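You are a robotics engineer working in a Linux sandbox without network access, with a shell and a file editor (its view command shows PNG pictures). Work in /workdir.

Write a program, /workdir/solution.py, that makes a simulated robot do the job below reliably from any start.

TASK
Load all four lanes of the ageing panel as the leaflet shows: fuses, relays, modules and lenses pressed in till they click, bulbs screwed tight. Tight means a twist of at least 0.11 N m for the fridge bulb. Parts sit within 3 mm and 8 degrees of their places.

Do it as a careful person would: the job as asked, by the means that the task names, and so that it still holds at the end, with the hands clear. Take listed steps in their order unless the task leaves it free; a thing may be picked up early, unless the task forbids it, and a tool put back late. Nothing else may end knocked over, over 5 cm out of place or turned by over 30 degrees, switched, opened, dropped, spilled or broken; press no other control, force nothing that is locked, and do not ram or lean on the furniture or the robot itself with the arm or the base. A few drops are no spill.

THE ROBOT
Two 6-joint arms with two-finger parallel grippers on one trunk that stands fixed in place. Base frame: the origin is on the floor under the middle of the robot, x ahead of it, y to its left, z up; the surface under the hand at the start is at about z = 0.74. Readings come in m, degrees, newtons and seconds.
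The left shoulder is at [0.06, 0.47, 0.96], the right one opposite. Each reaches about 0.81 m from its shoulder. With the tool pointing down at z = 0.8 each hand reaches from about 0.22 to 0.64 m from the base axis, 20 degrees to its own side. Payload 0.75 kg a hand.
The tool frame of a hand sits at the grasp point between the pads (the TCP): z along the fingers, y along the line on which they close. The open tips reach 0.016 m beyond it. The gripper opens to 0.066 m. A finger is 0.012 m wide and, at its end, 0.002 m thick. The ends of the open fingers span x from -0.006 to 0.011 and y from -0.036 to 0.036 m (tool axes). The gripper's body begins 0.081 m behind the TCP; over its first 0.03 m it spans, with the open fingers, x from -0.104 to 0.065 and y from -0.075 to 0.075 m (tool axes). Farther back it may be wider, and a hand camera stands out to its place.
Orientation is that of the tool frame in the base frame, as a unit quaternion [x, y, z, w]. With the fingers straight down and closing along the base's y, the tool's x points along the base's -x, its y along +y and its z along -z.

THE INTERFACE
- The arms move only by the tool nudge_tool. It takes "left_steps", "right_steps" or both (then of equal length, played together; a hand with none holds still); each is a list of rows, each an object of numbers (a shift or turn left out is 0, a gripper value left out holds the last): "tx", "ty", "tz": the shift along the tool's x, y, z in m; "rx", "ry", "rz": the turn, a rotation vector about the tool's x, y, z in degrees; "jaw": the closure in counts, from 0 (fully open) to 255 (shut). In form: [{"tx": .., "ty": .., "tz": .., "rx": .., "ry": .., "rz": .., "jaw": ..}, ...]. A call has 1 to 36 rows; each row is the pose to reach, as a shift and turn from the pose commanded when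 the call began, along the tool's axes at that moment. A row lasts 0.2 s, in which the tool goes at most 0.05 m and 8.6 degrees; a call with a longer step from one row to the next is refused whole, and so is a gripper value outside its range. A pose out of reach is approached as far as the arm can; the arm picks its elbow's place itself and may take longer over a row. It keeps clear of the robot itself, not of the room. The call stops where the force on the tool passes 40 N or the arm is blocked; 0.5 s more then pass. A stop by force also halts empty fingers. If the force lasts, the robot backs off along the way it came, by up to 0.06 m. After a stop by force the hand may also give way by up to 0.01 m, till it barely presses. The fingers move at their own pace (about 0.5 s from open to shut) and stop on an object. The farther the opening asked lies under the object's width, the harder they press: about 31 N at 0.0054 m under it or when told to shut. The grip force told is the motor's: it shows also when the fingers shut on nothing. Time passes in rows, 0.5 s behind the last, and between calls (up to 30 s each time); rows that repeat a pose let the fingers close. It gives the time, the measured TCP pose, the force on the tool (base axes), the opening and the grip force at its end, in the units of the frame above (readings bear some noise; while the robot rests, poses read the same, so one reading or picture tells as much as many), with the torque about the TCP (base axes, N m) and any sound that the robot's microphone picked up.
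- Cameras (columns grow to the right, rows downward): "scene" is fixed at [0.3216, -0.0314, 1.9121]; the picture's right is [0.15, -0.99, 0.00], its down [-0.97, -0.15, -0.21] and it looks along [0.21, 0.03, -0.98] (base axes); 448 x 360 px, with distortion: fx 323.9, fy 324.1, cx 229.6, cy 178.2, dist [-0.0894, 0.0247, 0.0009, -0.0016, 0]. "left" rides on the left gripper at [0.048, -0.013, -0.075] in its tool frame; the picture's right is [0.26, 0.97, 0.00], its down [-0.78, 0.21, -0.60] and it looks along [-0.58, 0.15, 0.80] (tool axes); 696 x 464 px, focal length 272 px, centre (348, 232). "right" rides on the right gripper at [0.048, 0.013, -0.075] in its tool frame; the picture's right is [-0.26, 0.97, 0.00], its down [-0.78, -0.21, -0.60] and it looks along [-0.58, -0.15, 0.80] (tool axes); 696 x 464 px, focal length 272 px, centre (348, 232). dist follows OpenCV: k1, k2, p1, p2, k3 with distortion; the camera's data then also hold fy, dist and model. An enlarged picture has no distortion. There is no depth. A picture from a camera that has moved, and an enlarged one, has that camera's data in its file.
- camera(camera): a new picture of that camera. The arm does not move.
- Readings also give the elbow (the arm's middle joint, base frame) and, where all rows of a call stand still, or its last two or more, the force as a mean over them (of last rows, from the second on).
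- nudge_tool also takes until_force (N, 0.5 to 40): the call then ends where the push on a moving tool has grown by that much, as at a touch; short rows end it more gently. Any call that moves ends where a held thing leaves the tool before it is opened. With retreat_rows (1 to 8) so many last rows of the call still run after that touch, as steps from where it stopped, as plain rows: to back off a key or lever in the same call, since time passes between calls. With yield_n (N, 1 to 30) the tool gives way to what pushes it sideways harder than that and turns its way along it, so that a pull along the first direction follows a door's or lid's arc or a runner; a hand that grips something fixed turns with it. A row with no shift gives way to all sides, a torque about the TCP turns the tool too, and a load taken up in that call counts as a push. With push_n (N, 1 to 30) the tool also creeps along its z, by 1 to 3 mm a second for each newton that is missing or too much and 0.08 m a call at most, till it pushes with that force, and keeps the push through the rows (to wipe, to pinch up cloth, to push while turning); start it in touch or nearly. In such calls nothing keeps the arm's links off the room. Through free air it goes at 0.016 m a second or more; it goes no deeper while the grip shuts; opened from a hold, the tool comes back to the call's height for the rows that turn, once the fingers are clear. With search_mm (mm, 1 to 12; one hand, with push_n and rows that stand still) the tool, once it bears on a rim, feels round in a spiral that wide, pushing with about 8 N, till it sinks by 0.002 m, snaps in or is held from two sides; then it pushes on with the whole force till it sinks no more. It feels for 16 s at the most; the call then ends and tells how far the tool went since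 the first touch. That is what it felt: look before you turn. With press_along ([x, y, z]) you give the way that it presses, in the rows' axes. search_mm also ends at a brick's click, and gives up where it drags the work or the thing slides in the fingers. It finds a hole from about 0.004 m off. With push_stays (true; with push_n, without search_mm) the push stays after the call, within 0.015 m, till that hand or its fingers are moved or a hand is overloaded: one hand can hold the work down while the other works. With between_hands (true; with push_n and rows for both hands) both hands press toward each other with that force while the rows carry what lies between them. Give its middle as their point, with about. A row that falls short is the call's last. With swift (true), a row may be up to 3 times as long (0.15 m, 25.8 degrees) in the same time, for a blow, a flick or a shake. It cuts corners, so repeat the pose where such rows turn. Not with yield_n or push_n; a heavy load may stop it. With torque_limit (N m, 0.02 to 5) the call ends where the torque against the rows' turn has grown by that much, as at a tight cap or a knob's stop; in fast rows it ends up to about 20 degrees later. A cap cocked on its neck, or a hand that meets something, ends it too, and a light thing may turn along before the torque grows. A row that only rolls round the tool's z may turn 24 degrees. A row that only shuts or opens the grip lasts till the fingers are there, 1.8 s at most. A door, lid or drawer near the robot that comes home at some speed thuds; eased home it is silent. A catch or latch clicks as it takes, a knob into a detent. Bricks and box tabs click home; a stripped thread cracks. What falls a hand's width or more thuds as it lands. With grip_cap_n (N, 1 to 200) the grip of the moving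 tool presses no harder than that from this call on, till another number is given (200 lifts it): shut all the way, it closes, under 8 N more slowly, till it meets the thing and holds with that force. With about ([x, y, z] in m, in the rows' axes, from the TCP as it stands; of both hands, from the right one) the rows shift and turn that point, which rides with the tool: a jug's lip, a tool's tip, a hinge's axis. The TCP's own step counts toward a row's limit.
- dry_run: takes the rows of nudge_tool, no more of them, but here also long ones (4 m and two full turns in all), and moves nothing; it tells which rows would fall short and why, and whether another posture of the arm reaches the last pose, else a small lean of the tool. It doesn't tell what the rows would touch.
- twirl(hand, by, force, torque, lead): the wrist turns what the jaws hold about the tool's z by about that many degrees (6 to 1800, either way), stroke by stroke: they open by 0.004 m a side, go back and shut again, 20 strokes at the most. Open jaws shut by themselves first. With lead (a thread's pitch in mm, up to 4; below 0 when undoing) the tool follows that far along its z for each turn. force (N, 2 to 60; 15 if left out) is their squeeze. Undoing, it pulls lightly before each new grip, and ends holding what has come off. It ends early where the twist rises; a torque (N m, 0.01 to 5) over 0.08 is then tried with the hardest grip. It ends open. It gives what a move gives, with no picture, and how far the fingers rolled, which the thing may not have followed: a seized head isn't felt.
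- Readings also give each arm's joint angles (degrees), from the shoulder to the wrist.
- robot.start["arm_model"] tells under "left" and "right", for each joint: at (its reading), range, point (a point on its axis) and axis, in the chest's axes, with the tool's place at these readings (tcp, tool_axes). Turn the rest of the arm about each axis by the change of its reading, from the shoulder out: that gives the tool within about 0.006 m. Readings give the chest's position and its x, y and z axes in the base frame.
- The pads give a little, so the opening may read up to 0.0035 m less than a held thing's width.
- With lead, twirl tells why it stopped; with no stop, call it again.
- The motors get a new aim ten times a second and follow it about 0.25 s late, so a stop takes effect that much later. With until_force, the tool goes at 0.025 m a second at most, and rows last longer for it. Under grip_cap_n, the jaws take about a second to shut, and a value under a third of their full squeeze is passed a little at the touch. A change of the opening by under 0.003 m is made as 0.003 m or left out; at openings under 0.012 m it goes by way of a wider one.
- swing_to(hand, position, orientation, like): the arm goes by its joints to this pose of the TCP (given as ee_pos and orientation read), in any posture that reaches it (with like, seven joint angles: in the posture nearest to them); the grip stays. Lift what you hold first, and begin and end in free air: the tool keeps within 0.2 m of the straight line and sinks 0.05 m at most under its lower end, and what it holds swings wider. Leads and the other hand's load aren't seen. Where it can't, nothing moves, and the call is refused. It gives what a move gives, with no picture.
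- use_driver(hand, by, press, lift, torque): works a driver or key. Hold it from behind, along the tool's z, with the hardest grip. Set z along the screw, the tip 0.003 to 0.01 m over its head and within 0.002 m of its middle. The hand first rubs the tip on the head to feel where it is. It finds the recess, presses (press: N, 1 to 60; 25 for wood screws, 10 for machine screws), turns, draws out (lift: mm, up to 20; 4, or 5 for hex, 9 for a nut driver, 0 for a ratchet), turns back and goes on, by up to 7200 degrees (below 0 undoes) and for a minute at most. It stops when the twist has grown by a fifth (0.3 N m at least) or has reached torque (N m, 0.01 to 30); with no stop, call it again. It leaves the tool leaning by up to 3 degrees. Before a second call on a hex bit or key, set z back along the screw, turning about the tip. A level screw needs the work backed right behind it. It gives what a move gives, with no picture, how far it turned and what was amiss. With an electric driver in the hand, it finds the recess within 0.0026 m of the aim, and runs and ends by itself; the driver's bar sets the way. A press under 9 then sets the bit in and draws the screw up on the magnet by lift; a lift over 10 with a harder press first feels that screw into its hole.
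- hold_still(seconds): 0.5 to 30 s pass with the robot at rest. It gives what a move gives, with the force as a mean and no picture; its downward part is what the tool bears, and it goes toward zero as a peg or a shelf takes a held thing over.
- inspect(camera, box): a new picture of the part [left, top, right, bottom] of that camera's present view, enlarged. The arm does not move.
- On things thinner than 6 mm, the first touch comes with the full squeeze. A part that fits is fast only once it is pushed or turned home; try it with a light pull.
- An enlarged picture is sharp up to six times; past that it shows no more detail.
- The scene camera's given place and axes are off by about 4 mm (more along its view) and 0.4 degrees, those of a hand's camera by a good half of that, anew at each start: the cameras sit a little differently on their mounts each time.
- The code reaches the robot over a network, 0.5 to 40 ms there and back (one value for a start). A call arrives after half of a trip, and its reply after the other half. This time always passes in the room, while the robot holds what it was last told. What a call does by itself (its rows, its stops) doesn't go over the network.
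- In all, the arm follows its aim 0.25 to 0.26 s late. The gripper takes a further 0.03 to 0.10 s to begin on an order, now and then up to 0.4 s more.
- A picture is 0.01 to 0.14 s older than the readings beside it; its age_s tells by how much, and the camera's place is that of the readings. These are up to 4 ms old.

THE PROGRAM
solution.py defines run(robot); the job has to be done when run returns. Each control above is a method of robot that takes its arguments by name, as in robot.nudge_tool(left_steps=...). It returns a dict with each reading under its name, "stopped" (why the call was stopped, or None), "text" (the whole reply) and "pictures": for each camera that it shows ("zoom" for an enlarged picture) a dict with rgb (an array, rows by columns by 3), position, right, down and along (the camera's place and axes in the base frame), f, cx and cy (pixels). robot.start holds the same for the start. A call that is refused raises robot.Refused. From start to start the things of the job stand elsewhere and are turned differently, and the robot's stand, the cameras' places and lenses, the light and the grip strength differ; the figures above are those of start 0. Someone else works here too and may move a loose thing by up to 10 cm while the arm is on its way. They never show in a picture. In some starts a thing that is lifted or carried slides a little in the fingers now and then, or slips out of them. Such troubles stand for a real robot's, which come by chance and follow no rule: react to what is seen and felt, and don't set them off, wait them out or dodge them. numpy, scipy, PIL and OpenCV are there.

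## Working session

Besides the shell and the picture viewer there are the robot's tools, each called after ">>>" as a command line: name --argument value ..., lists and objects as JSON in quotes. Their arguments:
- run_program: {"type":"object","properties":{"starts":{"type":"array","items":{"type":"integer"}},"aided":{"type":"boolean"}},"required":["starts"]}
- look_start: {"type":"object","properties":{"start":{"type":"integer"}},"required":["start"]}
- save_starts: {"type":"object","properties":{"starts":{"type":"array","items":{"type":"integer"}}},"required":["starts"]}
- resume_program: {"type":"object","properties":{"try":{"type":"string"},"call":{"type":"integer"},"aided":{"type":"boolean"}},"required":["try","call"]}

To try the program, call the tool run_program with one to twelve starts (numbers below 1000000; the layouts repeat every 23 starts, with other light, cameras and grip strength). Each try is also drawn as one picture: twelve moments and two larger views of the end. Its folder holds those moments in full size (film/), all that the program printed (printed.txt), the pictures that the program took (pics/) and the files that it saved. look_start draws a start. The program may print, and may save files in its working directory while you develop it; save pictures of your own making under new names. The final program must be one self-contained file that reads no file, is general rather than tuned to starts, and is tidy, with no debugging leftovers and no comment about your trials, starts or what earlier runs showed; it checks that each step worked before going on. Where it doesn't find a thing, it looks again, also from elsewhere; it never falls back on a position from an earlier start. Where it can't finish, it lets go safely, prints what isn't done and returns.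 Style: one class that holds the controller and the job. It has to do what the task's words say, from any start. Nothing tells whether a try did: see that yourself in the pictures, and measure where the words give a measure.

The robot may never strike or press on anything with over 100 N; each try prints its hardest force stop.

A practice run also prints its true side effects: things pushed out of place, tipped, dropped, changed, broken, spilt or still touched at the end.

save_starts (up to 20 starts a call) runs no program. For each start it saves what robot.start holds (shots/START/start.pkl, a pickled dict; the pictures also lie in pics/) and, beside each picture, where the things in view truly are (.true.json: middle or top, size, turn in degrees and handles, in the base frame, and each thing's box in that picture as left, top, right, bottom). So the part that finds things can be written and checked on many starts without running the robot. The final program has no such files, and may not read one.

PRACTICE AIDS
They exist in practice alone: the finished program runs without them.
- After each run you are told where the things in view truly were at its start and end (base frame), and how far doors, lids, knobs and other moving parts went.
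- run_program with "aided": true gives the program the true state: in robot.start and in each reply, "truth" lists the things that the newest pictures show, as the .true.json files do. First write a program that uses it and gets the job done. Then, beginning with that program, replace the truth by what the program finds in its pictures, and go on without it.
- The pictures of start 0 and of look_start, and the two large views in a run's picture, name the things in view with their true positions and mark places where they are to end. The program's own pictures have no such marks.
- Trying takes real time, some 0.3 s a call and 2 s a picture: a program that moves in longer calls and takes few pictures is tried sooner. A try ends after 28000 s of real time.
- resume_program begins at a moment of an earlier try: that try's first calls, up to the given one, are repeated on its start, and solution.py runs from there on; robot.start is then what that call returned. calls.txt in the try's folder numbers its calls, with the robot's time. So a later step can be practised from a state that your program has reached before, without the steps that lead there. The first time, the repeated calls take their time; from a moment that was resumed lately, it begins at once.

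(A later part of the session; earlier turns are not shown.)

>>> run_program --starts '[7,12,13,19,6,8,9,10,11,14,15,16]' --aided true

```text
start 7: the program ran to its end; ended at 2403 s after 1599 calls; force stops 0; side effects: none; picture: runs/039_start7/film.png
truly, at the start (base frame, m): banded fuse middle [0.546, 0.323, 0.753], turned 8.0 degrees; banded fuse middle [0.554, 0.266, 0.753], turned 8.0 degrees; banded fuse middle [0.562, 0.21, 0.753], turned 8.0 degrees; banded fuse middle [0.571, 0.151, 0.753], turned 8.0 degrees; blue relay middle [0.369, 0.214, 0.758], turned -121.0 degrees; black relay middle [0.438, 0.122, 0.758], turned -108.0 degrees; black relay middle [0.489, 0.147, 0.758], turned -68.0 degrees; blue relay middle [0.431, 0.214, 0.758], turned -117.0 degrees; chip module middle [0.375, -0.268, 0.746], turned -77.0 degrees; chip module middle [0.511, -0.381, 0.746], turned -53.0 degrees; chip module middle [0.413, -0.451, 0.746], turned -91.0 degrees; chip module middle [0.45, -0.501, 0.746], turned -79.0 degrees; clear lens middle [0.685, -0.328, 0.751], turned -89.0 degrees; orange lens middle [0.713, -0.418, 0.751], turned -110.0 degrees; clear lens middle [0.563, -0.31, 0.751], turned -79.0 degrees; orange lens middle [0.626, -0.538, 0.751], turned -89.0 degrees
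truly, at the end (base frame, m): banded fuse middle [0.521, 0.006, 0.775], turned -90.0 degrees; banded fuse middle [0.521, -0.066, 0.775], turned -90.0 degrees; banded fuse middle [0.521, -0.136, 0.775], turned -90.0 degrees; banded fuse middle [0.521, -0.205, 0.775], turned -90.0 degrees; blue relay middle [0.563, 0.005, 0.782], turned -91.0 degrees; black relay middle [0.562, -0.136, 0.783], turned -90.0 degrees; black relay middle [0.562, -0.065, 0.783], turned -91.0 degrees; blue relay middle [0.563, -0.205, 0.783], turned -89.0 degrees; chip module middle [0.469, 0.005, 0.771], turned -89.0 degrees; chip module middle [0.469, -0.135, 0.771], turned -90.0 degrees; clear lens middle [0.469, 0.005, 0.776], turned -90.0 degrees; orange lens middle [0.469, -0.065, 0.776], turned -91.0 degrees; clear lens middle [0.469, -0.135, 0.776], turned -90.0 degrees; orange lens middle [0.469, -0.205, 0.776], turned -90.0 degrees; fridge bulb middle [0.611, 0.005, 0.799], turned -103.0 degrees; fridge bulb middle [0.611, -0.065, 0.799], turned -159.0 degrees

start 12: the program ran to its end; ended at 1616 s after 962 calls; force stops 0; side effects: none; picture: runs/039_start12/film.png
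truly, at the start (base frame, m): banded fuse middle [0.557, 0.295, 0.753], turned 2.0 degrees; banded fuse middle [0.558, 0.237, 0.753], turned 2.0 degrees; banded fuse middle [0.56, 0.181, 0.753], turned 2.0 degrees; banded fuse middle [0.562, 0.121, 0.753], turned 2.0 degrees; blue relay middle [0.415, 0.172, 0.758], turned -110.0 degrees; black relay middle [0.364, 0.137, 0.758], turned -121.0 degrees; black relay middle [0.493, 0.171, 0.758], turned -95.0 degrees; blue relay middle [0.428, 0.235, 0.758], turned -105.0 degrees; chip module middle [0.444, -0.331, 0.746], turned -56.0 degrees; chip module middle [0.51, -0.392, 0.746], turned -96.0 degrees; chip module middle [0.418, -0.482, 0.746], turned -71.0 degrees; chip module middle [0.395, -0.404, 0.746], turned -80.0 degrees; clear lens middle [0.658, -0.318, 0.751], turned -67.0 degrees; orange lens middle [0.673, -0.494, 0.751], turned -96.0 degrees; clear lens middle [0.572, -0.337, 0.751], turned -81.0 degrees; orange lens middle [0.588, -0.463, 0.751], turned -95.0 degrees
truly, at the end (base frame, m): banded fuse middle [0.521, 0.006, 0.775], turned -90.0 degrees; banded fuse middle [0.521, -0.065, 0.775], turned -90.0 degrees; banded fuse middle [0.521, -0.135, 0.776], turned -90.0 degrees; banded fuse middle [0.521, -0.206, 0.775], turned -90.0 degrees; blue relay middle [0.563, -0.205, 0.782], turned -89.0 degrees; black relay middle [0.563, -0.136, 0.783], turned -89.0 degrees; black relay middle [0.563, -0.065, 0.783], turned -91.0 degrees; blue relay middle [0.563, 0.006, 0.783], turned -89.0 degrees; chip module middle [0.469, 0.005, 0.771], turned -90.0 degrees; chip module middle [0.469, -0.135, 0.771], turned -90.0 degrees; clear lens middle [0.469, 0.005, 0.776], turned -91.0 degrees; orange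 lens middle [0.469, -0.065, 0.776], turned -91.0 degrees; clear lens middle [0.469, -0.135, 0.776], turned -91.0 degrees; orange lens middle [0.469, -0.205, 0.776], turned -90.0 degrees; fridge bulb middle [0.611, -0.065, 0.799], turned -89.0 degrees; fridge bulb middle [0.611, -0.135, 0.799], turned -178.0 degrees
Not done: bulb in lane 1

start 13: the program ran to its end; ended at 2223 s after 1396 calls; force stops 0; side effects: none; picture: runs/039_start13/film.png
truly, at the start (base frame, m): banded fuse middle [0.575, 0.34, 0.753], turned -5.0 degrees; banded fuse middle [0.57, 0.282, 0.753], turned -5.0 degrees; banded fuse middle [0.565, 0.227, 0.753], turned -5.0 degrees; banded fuse middle [0.56, 0.167, 0.753], turned -5.0 degrees; blue relay middle [0.38, 0.298, 0.758], turned -109.0 degrees; black relay middle [0.395, 0.122, 0.758], turned -110.0 degrees; black relay middle [0.498, 0.109, 0.758], turned -102.0 degrees; blue relay middle [0.373, 0.222, 0.758], turned -90.0 degrees; chip module middle [0.441, -0.303, 0.746], turned -89.0 degrees; chip module middle [0.402, -0.377, 0.746], turned -119.0 degrees; chip module middle [0.495, -0.379, 0.746], turned -122.0 degrees; chip module middle [0.466, -0.529, 0.746], turned -104.0 degrees; clear lens middle [0.575, -0.322, 0.751], turned -115.0 degrees; orange lens middle [0.497, -0.464, 0.751], turned -52.0 degrees; clear lens middle [0.667, -0.308, 0.751], turned -103.0 degrees; orange lens middle [0.683, -0.451, 0.751], turned -60.0 degrees
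truly, at the end (base frame, m): banded fuse middle [0.521, -0.066, 0.775], turned -90.0 degrees; banded fuse middle [0.521, -0.135, 0.775], turned -90.0 degrees; banded fuse middle [0.521, -0.206, 0.775], turned -90.0 degrees; banded fuse middle [0.504, -0.238, 0.771], turned -90.0 degrees; blue relay middle [0.562, 0.006, 0.783], turned -89.0 degrees; black relay middle [0.562, -0.066, 0.783], turned -89.0 degrees; black relay middle [0.562, -0.135, 0.783], turned -91.0 degrees; blue relay middle [0.563, -0.205, 0.782], turned -89.0 degrees; chip module middle [0.469, 0.005, 0.771], turned -89.0 degrees; chip module middle [0.469, -0.135, 0.771], turned -90.0 degrees; clear lens middle [0.469, 0.005, 0.776], turned -90.0 degrees; orange lens middle [0.469, -0.065, 0.776], turned -90.0 degrees; clear lens middle [0.469, -0.135, 0.776], turned -91.0 degrees; orange lens middle [0.469, -0.205, 0.776], turned -90.0 degrees; fridge bulb middle [0.611, 0.005, 0.799], turned -76.0 degrees; fridge bulb middle [0.611, -0.065, 0.799], turned -166.0 degrees
Not done: fuse in lane 1

start 19: the program ran to its end; ended at 1918 s after 1138 calls; force stops 0; side effects: none; picture: runs/039_start19/film.png
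truly, at the start (base frame, m): banded fuse middle [0.552, 0.303, 0.753], turned -1.0 degrees; banded fuse middle [0.551, 0.245, 0.753], turned -1.0 degrees; banded fuse middle [0.551, 0.189, 0.753], turned -1.0 degrees; banded fuse middle [0.55, 0.129, 0.753], turned -1.0 degrees; blue relay middle [0.425, 0.251, 0.758], turned -84.0 degrees; black relay middle [0.38, 0.149, 0.758], turned -91.0 degrees; black relay middle [0.617, 0.109, 0.758], turned -91.0 degrees; blue relay middle [0.427, 0.189, 0.758], turned -97.0 degrees; chip module middle [0.386, -0.259, 0.746], turned -74.0 degrees; chip module middle [0.497, -0.387, 0.746], turned -79.0 degrees; chip module middle [0.501, -0.332, 0.746], turned -77.0 degrees; chip module middle [0.415, -0.547, 0.746], turned -103.0 degrees; clear lens middle [0.586, -0.331, 0.751], turned -54.0 degrees; orange lens middle [0.542, -0.468, 0.751], turned -127.0 degrees; clear lens middle [0.703, -0.322, 0.751], turned -113.0 degrees; orange lens middle [0.734, -0.436, 0.751], turned -116.0 degrees
truly, at the end (base frame, m): banded fuse middle [0.521, 0.006, 0.775], turned -90.0 degrees; banded fuse middle [0.521, -0.065, 0.775], turned -90.0 degrees; banded fuse middle [0.521, -0.136, 0.775], turned -90.0 degrees; banded fuse middle [0.521, -0.206, 0.775], turned -90.0 degrees; blue relay middle [0.563, 0.006, 0.783], turned -89.0 degrees; black relay middle [0.563, -0.066, 0.783], turned -90.0 degrees; black relay middle [0.563, -0.135, 0.782], turned -90.0 degrees; blue relay middle [0.563, -0.204, 0.783], turned -90.0 degrees; chip module middle [0.469, 0.005, 0.771], turned -90.0 degrees; chip module middle [0.469, -0.135, 0.771], turned -90.0 degrees; clear lens middle [0.469, 0.005, 0.776], turned -91.0 degrees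; orange lens middle [0.469, -0.065, 0.776], turned -90.0 degrees; clear lens middle [0.469, -0.135, 0.776], turned -90.0 degrees; orange lens middle [0.469, -0.205, 0.776], turned -90.0 degrees; fridge bulb middle [0.611, 0.005, 0.799], turned -89.0 degrees; fridge bulb middle [0.611, -0.065, 0.799], turned -165.0 degrees

start 6: the program crashed; ended at 709 s after 494 calls; force stops 0; side effects: age relay3 is still touched; picture: runs/039_start6/film.png
truly, at the start (base frame, m): banded fuse middle [0.547, 0.312, 0.753], turned 11.0 degrees; banded fuse middle [0.558, 0.255, 0.753], turned 11.0 degrees; banded fuse middle [0.569, 0.201, 0.753], turned 11.0 degrees; banded fuse middle [0.581, 0.142, 0.753], turned 11.0 degrees; blue relay middle [0.364, 0.18, 0.758], turned -94.0 degrees; black relay middle [0.386, 0.073, 0.758], turned -98.0 degrees; black relay middle [0.446, 0.171, 0.758], turned -60.0 degrees; blue relay middle [0.441, 0.233, 0.758], turned -121.0 degrees; chip module middle [0.508, -0.328, 0.746], turned -91.0 degrees; chip module middle [0.489, -0.395, 0.746], turned -110.0 degrees; chip module middle [0.377, -0.34, 0.746], turned -93.0 degrees; chip module middle [0.485, -0.501, 0.746], turned -56.0 degrees; clear lens middle [0.643, -0.296, 0.751], turned -94.0 degrees; orange lens middle [0.72, -0.394, 0.751], turned -82.0 degrees; clear lens middle [0.608, -0.39, 0.751], turned -97.0 degrees; orange lens middle [0.635, -0.488, 0.751], turned -116.0 degrees
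truly, at the end (base frame, m): banded fuse middle [0.521, 0.005, 0.775], turned -90.0 degrees; banded fuse middle [0.521, -0.066, 0.775], turned -90.0 degrees; banded fuse middle [0.521, -0.135, 0.775], turned -90.0 degrees; banded fuse middle [0.521, -0.206, 0.776], turned -90.0 degrees; blue relay middle [0.563, -0.205, 0.783], turned -88.0 degrees; black relay middle [0.563, -0.135, 0.783], turned -88.0 degrees; black relay middle [0.562, -0.065, 0.783], turned -91.0 degrees; blue relay middle [0.565, 0.005, 0.791], turned -90.0 degrees; chip module middle [0.508, -0.328, 0.746], turned -91.0 degrees; chip module middle [0.489, -0.395, 0.746], turned -110.0 degrees; chip module middle [0.377, -0.34, 0.746], turned -93.0 degrees; chip module middle [0.485, -0.501, 0.746], turned -56.0 degrees; clear lens middle [0.643, -0.296, 0.751], turned -94.0 degrees; orange lens middle [0.72, -0.394, 0.751], turned -82.0 degrees; clear lens middle [0.608, -0.39, 0.751], turned -97.0 degrees; orange lens middle [0.635, -0.488, 0.751], turned -116.0 degrees
Traceback (most recent call last):
  File "solution.py", line 1589, in run
    try: go(d)
         ~~^^^
  File "solution.py", line 1593, in go
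    d.load()
    ~~~~~~^^
  File "solution.py", line 1512, in load
    lanes = [lane for lane in lanes if not self.install(step[lane], lane)]
                                           ~~~~~~~~~~~~^^^^^^^^^^^^^^^^^^
  File "solution.py", line 1573, in install
    s.save('state_%04d.pkl' % s.robot.n, []); return super().install(kind, lane)
                                                     ~~~~~~~~~~~~~~~^^^^^^^^^^^^
  File "solution.py", line 1483, in install
    elif not self.insert(carry, carry.socket == lane):
             ~~~~~~~~~~~^^^^^^^^^^^^^^^^^^^^^^^^^^^^^
  File "solution.py", line 1280, in insert
    self.travel(hand, shifted(seat @ inv(part.T), (kind.rim + 0.016) * UP))
    ~~~~~~~~~~~^^^^^^^^^^^^^^^^^^^^^^^^^^^^^^^^^^^^^^^^^^^^^^^^^^^^^^^^^^^^
  File "solution.py", line 999, in travel
    n = int(np.linalg.norm((end - start) * reach) / (0.025 if self.held else 0.035)) + 2
                            ~~~~^~~~~~~
TypeError: unsupported operand type(s) for -: 'NoneType' and 'float'

start 8: the program ran to its end; ended at 1921 s after 1139 calls; force stops 0; side effects: none; picture: runs/039_start8/film.png
truly, at the start (base frame, m): banded fuse middle [0.578, 0.293, 0.753], turned -2.0 degrees; banded fuse middle [0.576, 0.235, 0.753], turned -2.0 degrees; banded fuse middle [0.574, 0.179, 0.753], turned -2.0 degrees; banded fuse middle [0.573, 0.119, 0.753], turned -2.0 degrees; blue relay middle [0.441, 0.292, 0.758], turned -115.0 degrees; black relay middle [0.366, 0.162, 0.758], turned -95.0 degrees; black relay middle [0.434, 0.168, 0.758], turned -72.0 degrees; blue relay middle [0.505, 0.232, 0.758], turned -104.0 degrees; chip module middle [0.52, -0.341, 0.746], turned -82.0 degrees; chip module middle [0.417, -0.359, 0.746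], turned -116.0 degrees; chip module middle [0.511, -0.459, 0.746], turned -67.0 degrees; chip module middle [0.427, -0.51, 0.746], turned -92.0 degrees; clear lens middle [0.677, -0.319, 0.751], turned -120.0 degrees; orange lens middle [0.687, -0.435, 0.751], turned -125.0 degrees; clear lens middle [0.596, -0.407, 0.751], turned -113.0 degrees; orange lens middle [0.568, -0.555, 0.751], turned -52.0 degrees
truly, at the end (base frame, m): banded fuse middle [0.521, 0.004, 0.775], turned -90.0 degrees; banded fuse middle [0.521, -0.064, 0.775], turned -90.0 degrees; banded fuse middle [0.521, -0.135, 0.775], turned -90.0 degrees; banded fuse middle [0.521, -0.204, 0.775], turned -90.0 degrees; blue relay middle [0.563, 0.005, 0.783], turned -90.0 degrees; black relay middle [0.563, -0.136, 0.783], turned -89.0 degrees; black relay middle [0.563, -0.065, 0.782], turned -91.0 degrees; blue relay middle [0.563, -0.205, 0.782], turned -89.0 degrees; chip module middle [0.469, 0.005, 0.771], turned -90.0 degrees; chip module middle [0.469, -0.135, 0.771], turned -90.0 degrees; clear lens middle [0.469, 0.005, 0.776], turned -91.0 degrees; orange lens middle [0.469, -0.065, 0.776], turned -91.0 degrees; clear lens middle [0.469, -0.135, 0.776], turned -90.0 degrees; orange lens middle [0.469, -0.205, 0.776], turned -91.0 degrees; fridge bulb middle [0.611, 0.005, 0.799], turned -179.0 degrees; fridge bulb middle [0.611, -0.065, 0.799], turned -177.0 degrees

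start 9: the program ran to its end; ended at 1916 s after 1130 calls; force stops 0; side effects: none; picture: runs/039_start9/film.png
truly, at the start (base frame, m): banded fuse middle [0.565, 0.336, 0.753], turned 1.0 degrees; banded fuse middle [0.566, 0.278, 0.753], turned 1.0 degrees; banded fuse middle [0.566, 0.222, 0.753], turned 1.0 degrees; banded fuse middle [0.567, 0.162, 0.753], turned 1.0 degrees; blue relay middle [0.381, 0.303, 0.758], turned -58.0 degrees; black relay middle [0.434, 0.15, 0.758], turned -97.0 degrees; black relay middle [0.536, 0.111, 0.758], turned -85.0 degrees; blue relay middle [0.49, 0.159, 0.758], turned -53.0 degrees; chip module middle [0.455, -0.312, 0.746], turned -90.0 degrees; chip module middle [0.384, -0.304, 0.746], turned -63.0 degrees; chip module middle [0.483, -0.406, 0.746], turned -95.0 degrees; chip module middle [0.433, -0.515, 0.746], turned -130.0 degrees; clear lens middle [0.548, -0.328, 0.751], turned -85.0 degrees; orange lens middle [0.552, -0.465, 0.751], turned -83.0 degrees; clear lens middle [0.689, -0.393, 0.751], turned -67.0 degrees; orange lens middle [0.705, -0.548, 0.751], turned -94.0 degrees
truly, at the end (base frame, m): banded fuse middle [0.521, 0.006, 0.775], turned -90.0 degrees; banded fuse middle [0.521, -0.065, 0.775], turned -90.0 degrees; banded fuse middle [0.521, -0.136, 0.775], turned -90.0 degrees; banded fuse middle [0.521, -0.206, 0.775], turned -90.0 degrees; blue relay middle [0.564, 0.006, 0.783], turned -89.0 degrees; black relay middle [0.563, -0.066, 0.783], turned -91.0 degrees; black relay middle [0.562, -0.135, 0.783], turned -91.0 degrees; blue relay middle [0.563, -0.205, 0.782], turned -89.0 degrees; chip module middle [0.469, 0.005, 0.771], turned -90.0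 degrees; chip module middle [0.469, -0.135, 0.771], turned -91.0 degrees; clear lens middle [0.469, 0.005, 0.776], turned -90.0 degrees; orange lens middle [0.469, -0.065, 0.776], turned -91.0 degrees; clear lens middle [0.469, -0.135, 0.776], turned -91.0 degrees; orange lens middle [0.469, -0.205, 0.776], turned -90.0 degrees; fridge bulb middle [0.611, 0.005, 0.799], turned -91.0 degrees; fridge bulb middle [0.611, -0.065, 0.799], turned -167.0 degrees

start 10: the program ran to its end; ended at 1814 s after 1078 calls; force stops 0; side effects: none; picture: runs/039_start10/film.png
truly, at the start (base frame, m): banded fuse middle [0.545, 0.341, 0.753], turned 1.0 degrees; banded fuse middle [0.546, 0.283, 0.753], turned 1.0 degrees; banded fuse middle [0.548, 0.227, 0.753], turned 1.0 degrees; banded fuse middle [0.549, 0.167, 0.753], turned 1.0 degrees; blue relay middle [0.403, 0.244, 0.758], turned -71.0 degrees; black relay middle [0.371, 0.06, 0.758], turned -77.0 degrees; black relay middle [0.36, 0.111, 0.758], turned -65.0 degrees; blue relay middle [0.464, 0.273, 0.758], turned -88.0 degrees; chip module middle [0.437, -0.319, 0.746], turned -106.0 degrees; chip module middle [0.528, -0.318, 0.746], turned -79.0 degrees; chip module middle [0.438, -0.404, 0.746], turned -86.0 degrees; chip module middle [0.518, -0.42, 0.746], turned -90.0 degrees; clear lens middle [0.671, -0.343, 0.751], turned -66.0 degrees; orange lens middle [0.647, -0.454, 0.751], turned -83.0 degrees; clear lens middle [0.589, -0.381, 0.751], turned -90.0 degrees; orange lens middle [0.5, -0.544, 0.751], turned -106.0 degrees
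truly, at the end (base frame, m): banded fuse middle [0.521, 0.006, 0.775], turned -90.0 degrees; banded fuse middle [0.521, -0.066, 0.776], turned -90.0 degrees; banded fuse middle [0.521, -0.135, 0.775], turned -90.0 degrees; banded fuse middle [0.521, -0.206, 0.775], turned -90.0 degrees; blue relay middle [0.563, -0.205, 0.782], turned -89.0 degrees; black relay middle [0.563, -0.135, 0.783], turned -89.0 degrees; black relay middle [0.36, 0.111, 0.758], turned -65.0 degrees; blue relay middle [0.563, 0.006, 0.783], turned -89.0 degrees; chip module middle [0.469, -0.135, 0.771], turned -90.0 degrees; chip module middle [0.469, -0.205, 0.771], turned -90.0 degrees; clear lens middle [0.469, 0.005, 0.776], turned -91.0 degrees; clear lens middle [0.469, -0.135, 0.776], turned -90.0 degrees; orange lens middle [0.5, -0.544, 0.751], turned -106.0 degrees; fridge bulb middle [0.611, 0.005, 0.799], turned -139.0 degrees; fridge bulb middle [0.611, -0.065, 0.799], turned -140.0 degrees; fridge bulb middle [0.611, -0.135, 0.799], turned -149.0 degrees
Not done: black relay in lane 2
Not done: orange lens in lane 4

start 11: the program ran to its end; ended at 1968 s after 1248 calls; force stops 0; side effects: none; picture: runs/039_start11/film.png
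truly, at the start (base frame, m): banded fuse middle [0.554, 0.309, 0.753], turned -4.0 degrees; banded fuse middle [0.55, 0.251, 0.753], turned -4.0 degrees; banded fuse middle [0.546, 0.196, 0.753], turned -4.0 degrees; banded fuse middle [0.542, 0.136, 0.753], turned -4.0 degrees; blue relay middle [0.405, 0.307, 0.758], turned -60.0 degrees; black relay middle [0.396, 0.107, 0.758], turned -120.0 degrees; black relay middle [0.466, 0.102, 0.758], turned -69.0 degrees; blue relay middle [0.383, 0.229, 0.758], turned -94.0 degrees; chip module middle [0.519, -0.334, 0.746], turned -125.0 degrees; chip module middle [0.422, -0.335, 0.746], turned -51.0 degrees; chip module middle [0.448, -0.434, 0.746], turned -56.0 degrees; chip module middle [0.491, -0.531, 0.746], turned -60.0 degrees; clear lens middle [0.657, -0.321, 0.751], turned -110.0 degrees; orange lens middle [0.671, -0.479, 0.751], turned -124.0 degrees; clear lens middle [0.662, -0.395, 0.751], turned -109.0 degrees; orange lens middle [0.584, -0.549, 0.751], turned -80.0 degrees
truly, at the end (base frame, m): banded fuse middle [0.521, 0.004, 0.775], turned -90.0 degrees; banded fuse middle [0.521, -0.065, 0.775], turned -90.0 degrees; banded fuse middle [0.521, -0.135, 0.775], turned -90.0 degrees; banded fuse middle [0.521, -0.204, 0.775], turned -90.0 degrees; blue relay middle [0.563, 0.006, 0.783], turned -89.0 degrees; black relay middle [0.563, -0.065, 0.783], turned -89.0 degrees; black relay middle [0.563, -0.135, 0.782], turned -91.0 degrees; blue relay middle [0.563, -0.204, 0.783], turned -89.0 degrees; chip module middle [0.469, 0.005, 0.771], turned -91.0 degrees; chip module middle [0.469, -0.135, 0.771], turned -90.0 degrees; clear lens middle [0.469, 0.005, 0.776], turned -91.0 degrees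; orange lens middle [0.469, -0.065, 0.776], turned -91.0 degrees; clear lens middle [0.469, -0.135, 0.776], turned -90.0 degrees; orange lens middle [0.469, -0.205, 0.776], turned -90.0 degrees; fridge bulb middle [0.611, 0.005, 0.799], turned -76.0 degrees; fridge bulb middle [0.611, -0.065, 0.799], turned 180.0 degrees

start 14: the program ran to its end; ended at 1969 s after 1216 calls; force stops 0; side effects: none; picture: runs/039_start14/film.png
truly, at the start (base frame, m): banded fuse middle [0.574, 0.308, 0.753], turned -4.0 degrees; banded fuse middle [0.57, 0.25, 0.753], turned -4.0 degrees; banded fuse middle [0.566, 0.194, 0.753], turned -4.0 degrees; banded fuse middle [0.562, 0.134, 0.753], turned -4.0 degrees; blue relay middle [0.358, 0.17, 0.758], turned -55.0 degrees; black relay middle [0.409, 0.13, 0.758], turned -95.0 degrees; black relay middle [0.492, 0.164, 0.758], turned -110.0 degrees; blue relay middle [0.412, 0.229, 0.758], turned -57.0 degrees; chip module middle [0.486, -0.309, 0.746], turned -86.0 degrees; chip module middle [0.39, -0.373, 0.746], turned -94.0 degrees; chip module middle [0.514, -0.443, 0.746], turned -94.0 degrees; chip module middle [0.493, -0.533, 0.746], turned -104.0 degrees; clear lens middle [0.595, -0.328, 0.751], turned -56.0 degrees; orange lens middle [0.516, -0.383, 0.751], turned -83.0 degrees; clear lens middle [0.677, -0.362, 0.751], turned -101.0 degrees; orange lens middle [0.568, -0.558, 0.751], turned -74.0 degrees
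truly, at the end (base frame, m): banded fuse middle [0.521, 0.006, 0.775], turned -90.0 degrees; banded fuse middle [0.521, -0.065, 0.776], turned -90.0 degrees; banded fuse middle [0.521, -0.135, 0.775], turned -90.0 degrees; banded fuse middle [0.521, -0.205, 0.775], turned -90.0 degrees; blue relay middle [0.563, -0.205, 0.782], turned -88.0 degrees; black relay middle [0.563, -0.136, 0.783], turned -89.0 degrees; black relay middle [0.563, -0.065, 0.782], turned -91.0 degrees; blue relay middle [0.563, 0.006, 0.783], turned -89.0 degrees; chip module middle [0.469, 0.005, 0.771], turned -90.0 degrees; chip module middle [0.469, -0.135, 0.771], turned -90.0 degrees; clear lens middle [0.469, 0.005, 0.776], turned -91.0 degrees; orange lens middle [0.469, -0.065, 0.776], turned -90.0 degrees; clear lens middle [0.469, -0.135, 0.776], turned -91.0 degrees; orange lens middle [0.469, -0.205, 0.776], turned -91.0 degrees; fridge bulb middle [0.611, 0.005, 0.799], turned -163.0 degrees; fridge bulb middle [0.611, -0.065, 0.799], turned -179.0 degrees

start 15: the program ran to its end; ended at 1849 s after 1101 calls; force stops 0; side effects: none; picture: runs/039_start15/film.png
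truly, at the start (base frame, m): banded fuse middle [0.538, 0.33, 0.753], turned 0.0 degrees; banded fuse middle [0.539, 0.272, 0.753], turned 0.0 degrees; banded fuse middle [0.539, 0.216, 0.753], turned 0.0 degrees; banded fuse middle [0.539, 0.156, 0.753], turned 0.0 degrees; blue relay middle [0.365, 0.26, 0.758], turned -123.0 degrees; black relay middle [0.429, 0.171, 0.758], turned -101.0 degrees; black relay middle [0.382, 0.037, 0.758], turned -103.0 degrees; blue relay middle [0.599, 0.259, 0.758], turned -96.0 degrees; chip module middle [0.512, -0.308, 0.746], turned -112.0 degrees; chip module middle [0.376, -0.316, 0.746], turned -116.0 degrees; chip module middle [0.463, -0.378, 0.746], turned -97.0 degrees; chip module middle [0.463, -0.453, 0.746], turned -109.0 degrees; clear lens middle [0.632, -0.296, 0.751], turned -95.0 degrees; orange lens middle [0.723, -0.467, 0.751], turned -60.0 degrees; clear lens middle [0.628, -0.401, 0.751], turned -102.0 degrees; orange lens middle [0.583, -0.529, 0.751], turned -69.0 degrees
truly, at the end (base frame, m): banded fuse middle [0.521, 0.006, 0.775], turned -90.0 degrees; banded fuse middle [0.521, -0.065, 0.775], turned -90.0 degrees; banded fuse middle [0.521, -0.136, 0.775], turned -90.0 degrees; banded fuse middle [0.521, -0.205, 0.775], turned -90.0 degrees; blue relay middle [0.365, 0.26, 0.758], turned -123.0 degrees; black relay middle [0.563, -0.065, 0.782], turned -91.0 degrees; black relay middle [0.563, -0.135, 0.782], turned -90.0 degrees; blue relay middle [0.563, -0.205, 0.782], turned -89.0 degrees; chip module middle [0.469, 0.005, 0.771], turned -91.0 degrees; chip module middle [0.469, -0.135, 0.771], turned -91.0 degrees; clear lens middle [0.469, 0.005, 0.776], turned -91.0 degrees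; orange lens middle [0.469, -0.065, 0.776], turned -91.0 degrees; clear lens middle [0.469, -0.135, 0.776], turned -90.0 degrees; orange lens middle [0.469, -0.205, 0.776], turned -90.0 degrees; fridge bulb middle [0.611, 0.005, 0.799], turned -53.0 degrees; fridge bulb middle [0.611, -0.065, 0.799], turned -159.0 degrees
Not done: blue relay in lane 1

start 16: the program ran to its end; ended at 1833 s after 1092 calls; force stops 0; side effects: none; picture: runs/039_start16/film.png
truly, at the start (base frame, m): banded fuse middle [0.541, 0.314, 0.753], turned 7.0 degrees; banded fuse middle [0.549, 0.256, 0.753], turned 7.0 degrees; banded fuse middle [0.556, 0.201, 0.753], turned 7.0 degrees; banded fuse middle [0.563, 0.141, 0.753], turned 7.0 degrees; blue relay middle [0.364, 0.18, 0.758], turned -97.0 degrees; black relay middle [0.423, 0.207, 0.758], turned -113.0 degrees; black relay middle [0.397, 0.115, 0.758], turned -124.0 degrees; blue relay middle [0.48, 0.214, 0.758], turned -103.0 degrees; chip module middle [0.463, -0.329, 0.746], turned -69.0 degrees; chip module middle [0.381, -0.327, 0.746], turned -124.0 degrees; chip module middle [0.485, -0.429, 0.746], turned -89.0 degrees; chip module middle [0.361, -0.437, 0.746], turned -104.0 degrees; clear lens middle [0.577, -0.313, 0.751], turned -75.0 degrees; orange lens middle [0.509, -0.487, 0.751], turned -114.0 degrees; clear lens middle [0.572, -0.412, 0.751], turned -99.0 degrees; orange lens middle [0.718, -0.495, 0.751], turned -55.0 degrees
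truly, at the end (base frame, m): banded fuse middle [0.521, 0.005, 0.775], turned -90.0 degrees; banded fuse middle [0.521, -0.066, 0.775], turned -90.0 degrees; banded fuse middle [0.521, -0.136, 0.775], turned -90.0 degrees; banded fuse middle [0.521, -0.206, 0.775], turned -90.0 degrees; blue relay middle [0.563, -0.204, 0.783], turned -89.0 degrees; black relay middle [0.563, -0.065, 0.783], turned -91.0 degrees; black relay middle [0.563, -0.134, 0.783], turned -89.0 degrees; blue relay middle [0.563, 0.006, 0.783], turned -89.0 degrees; chip module middle [0.469, 0.005, 0.771], turned -90.0 degrees; chip module middle [0.469, -0.135, 0.771], turned -90.0 degrees; clear lens middle [0.469, 0.005, 0.776], turned -89.0 degrees; orange lens middle [0.469, -0.065, 0.776], turned -91.0 degrees; clear lens middle [0.469, -0.135, 0.776], turned -90.0 degrees; orange lens middle [0.469, -0.205, 0.776], turned -91.0 degrees; fridge bulb middle [0.611, 0.005, 0.799], turned -87.0 degrees; fridge bulb middle [0.611, -0.065, 0.799], turned -178.0 degrees
```

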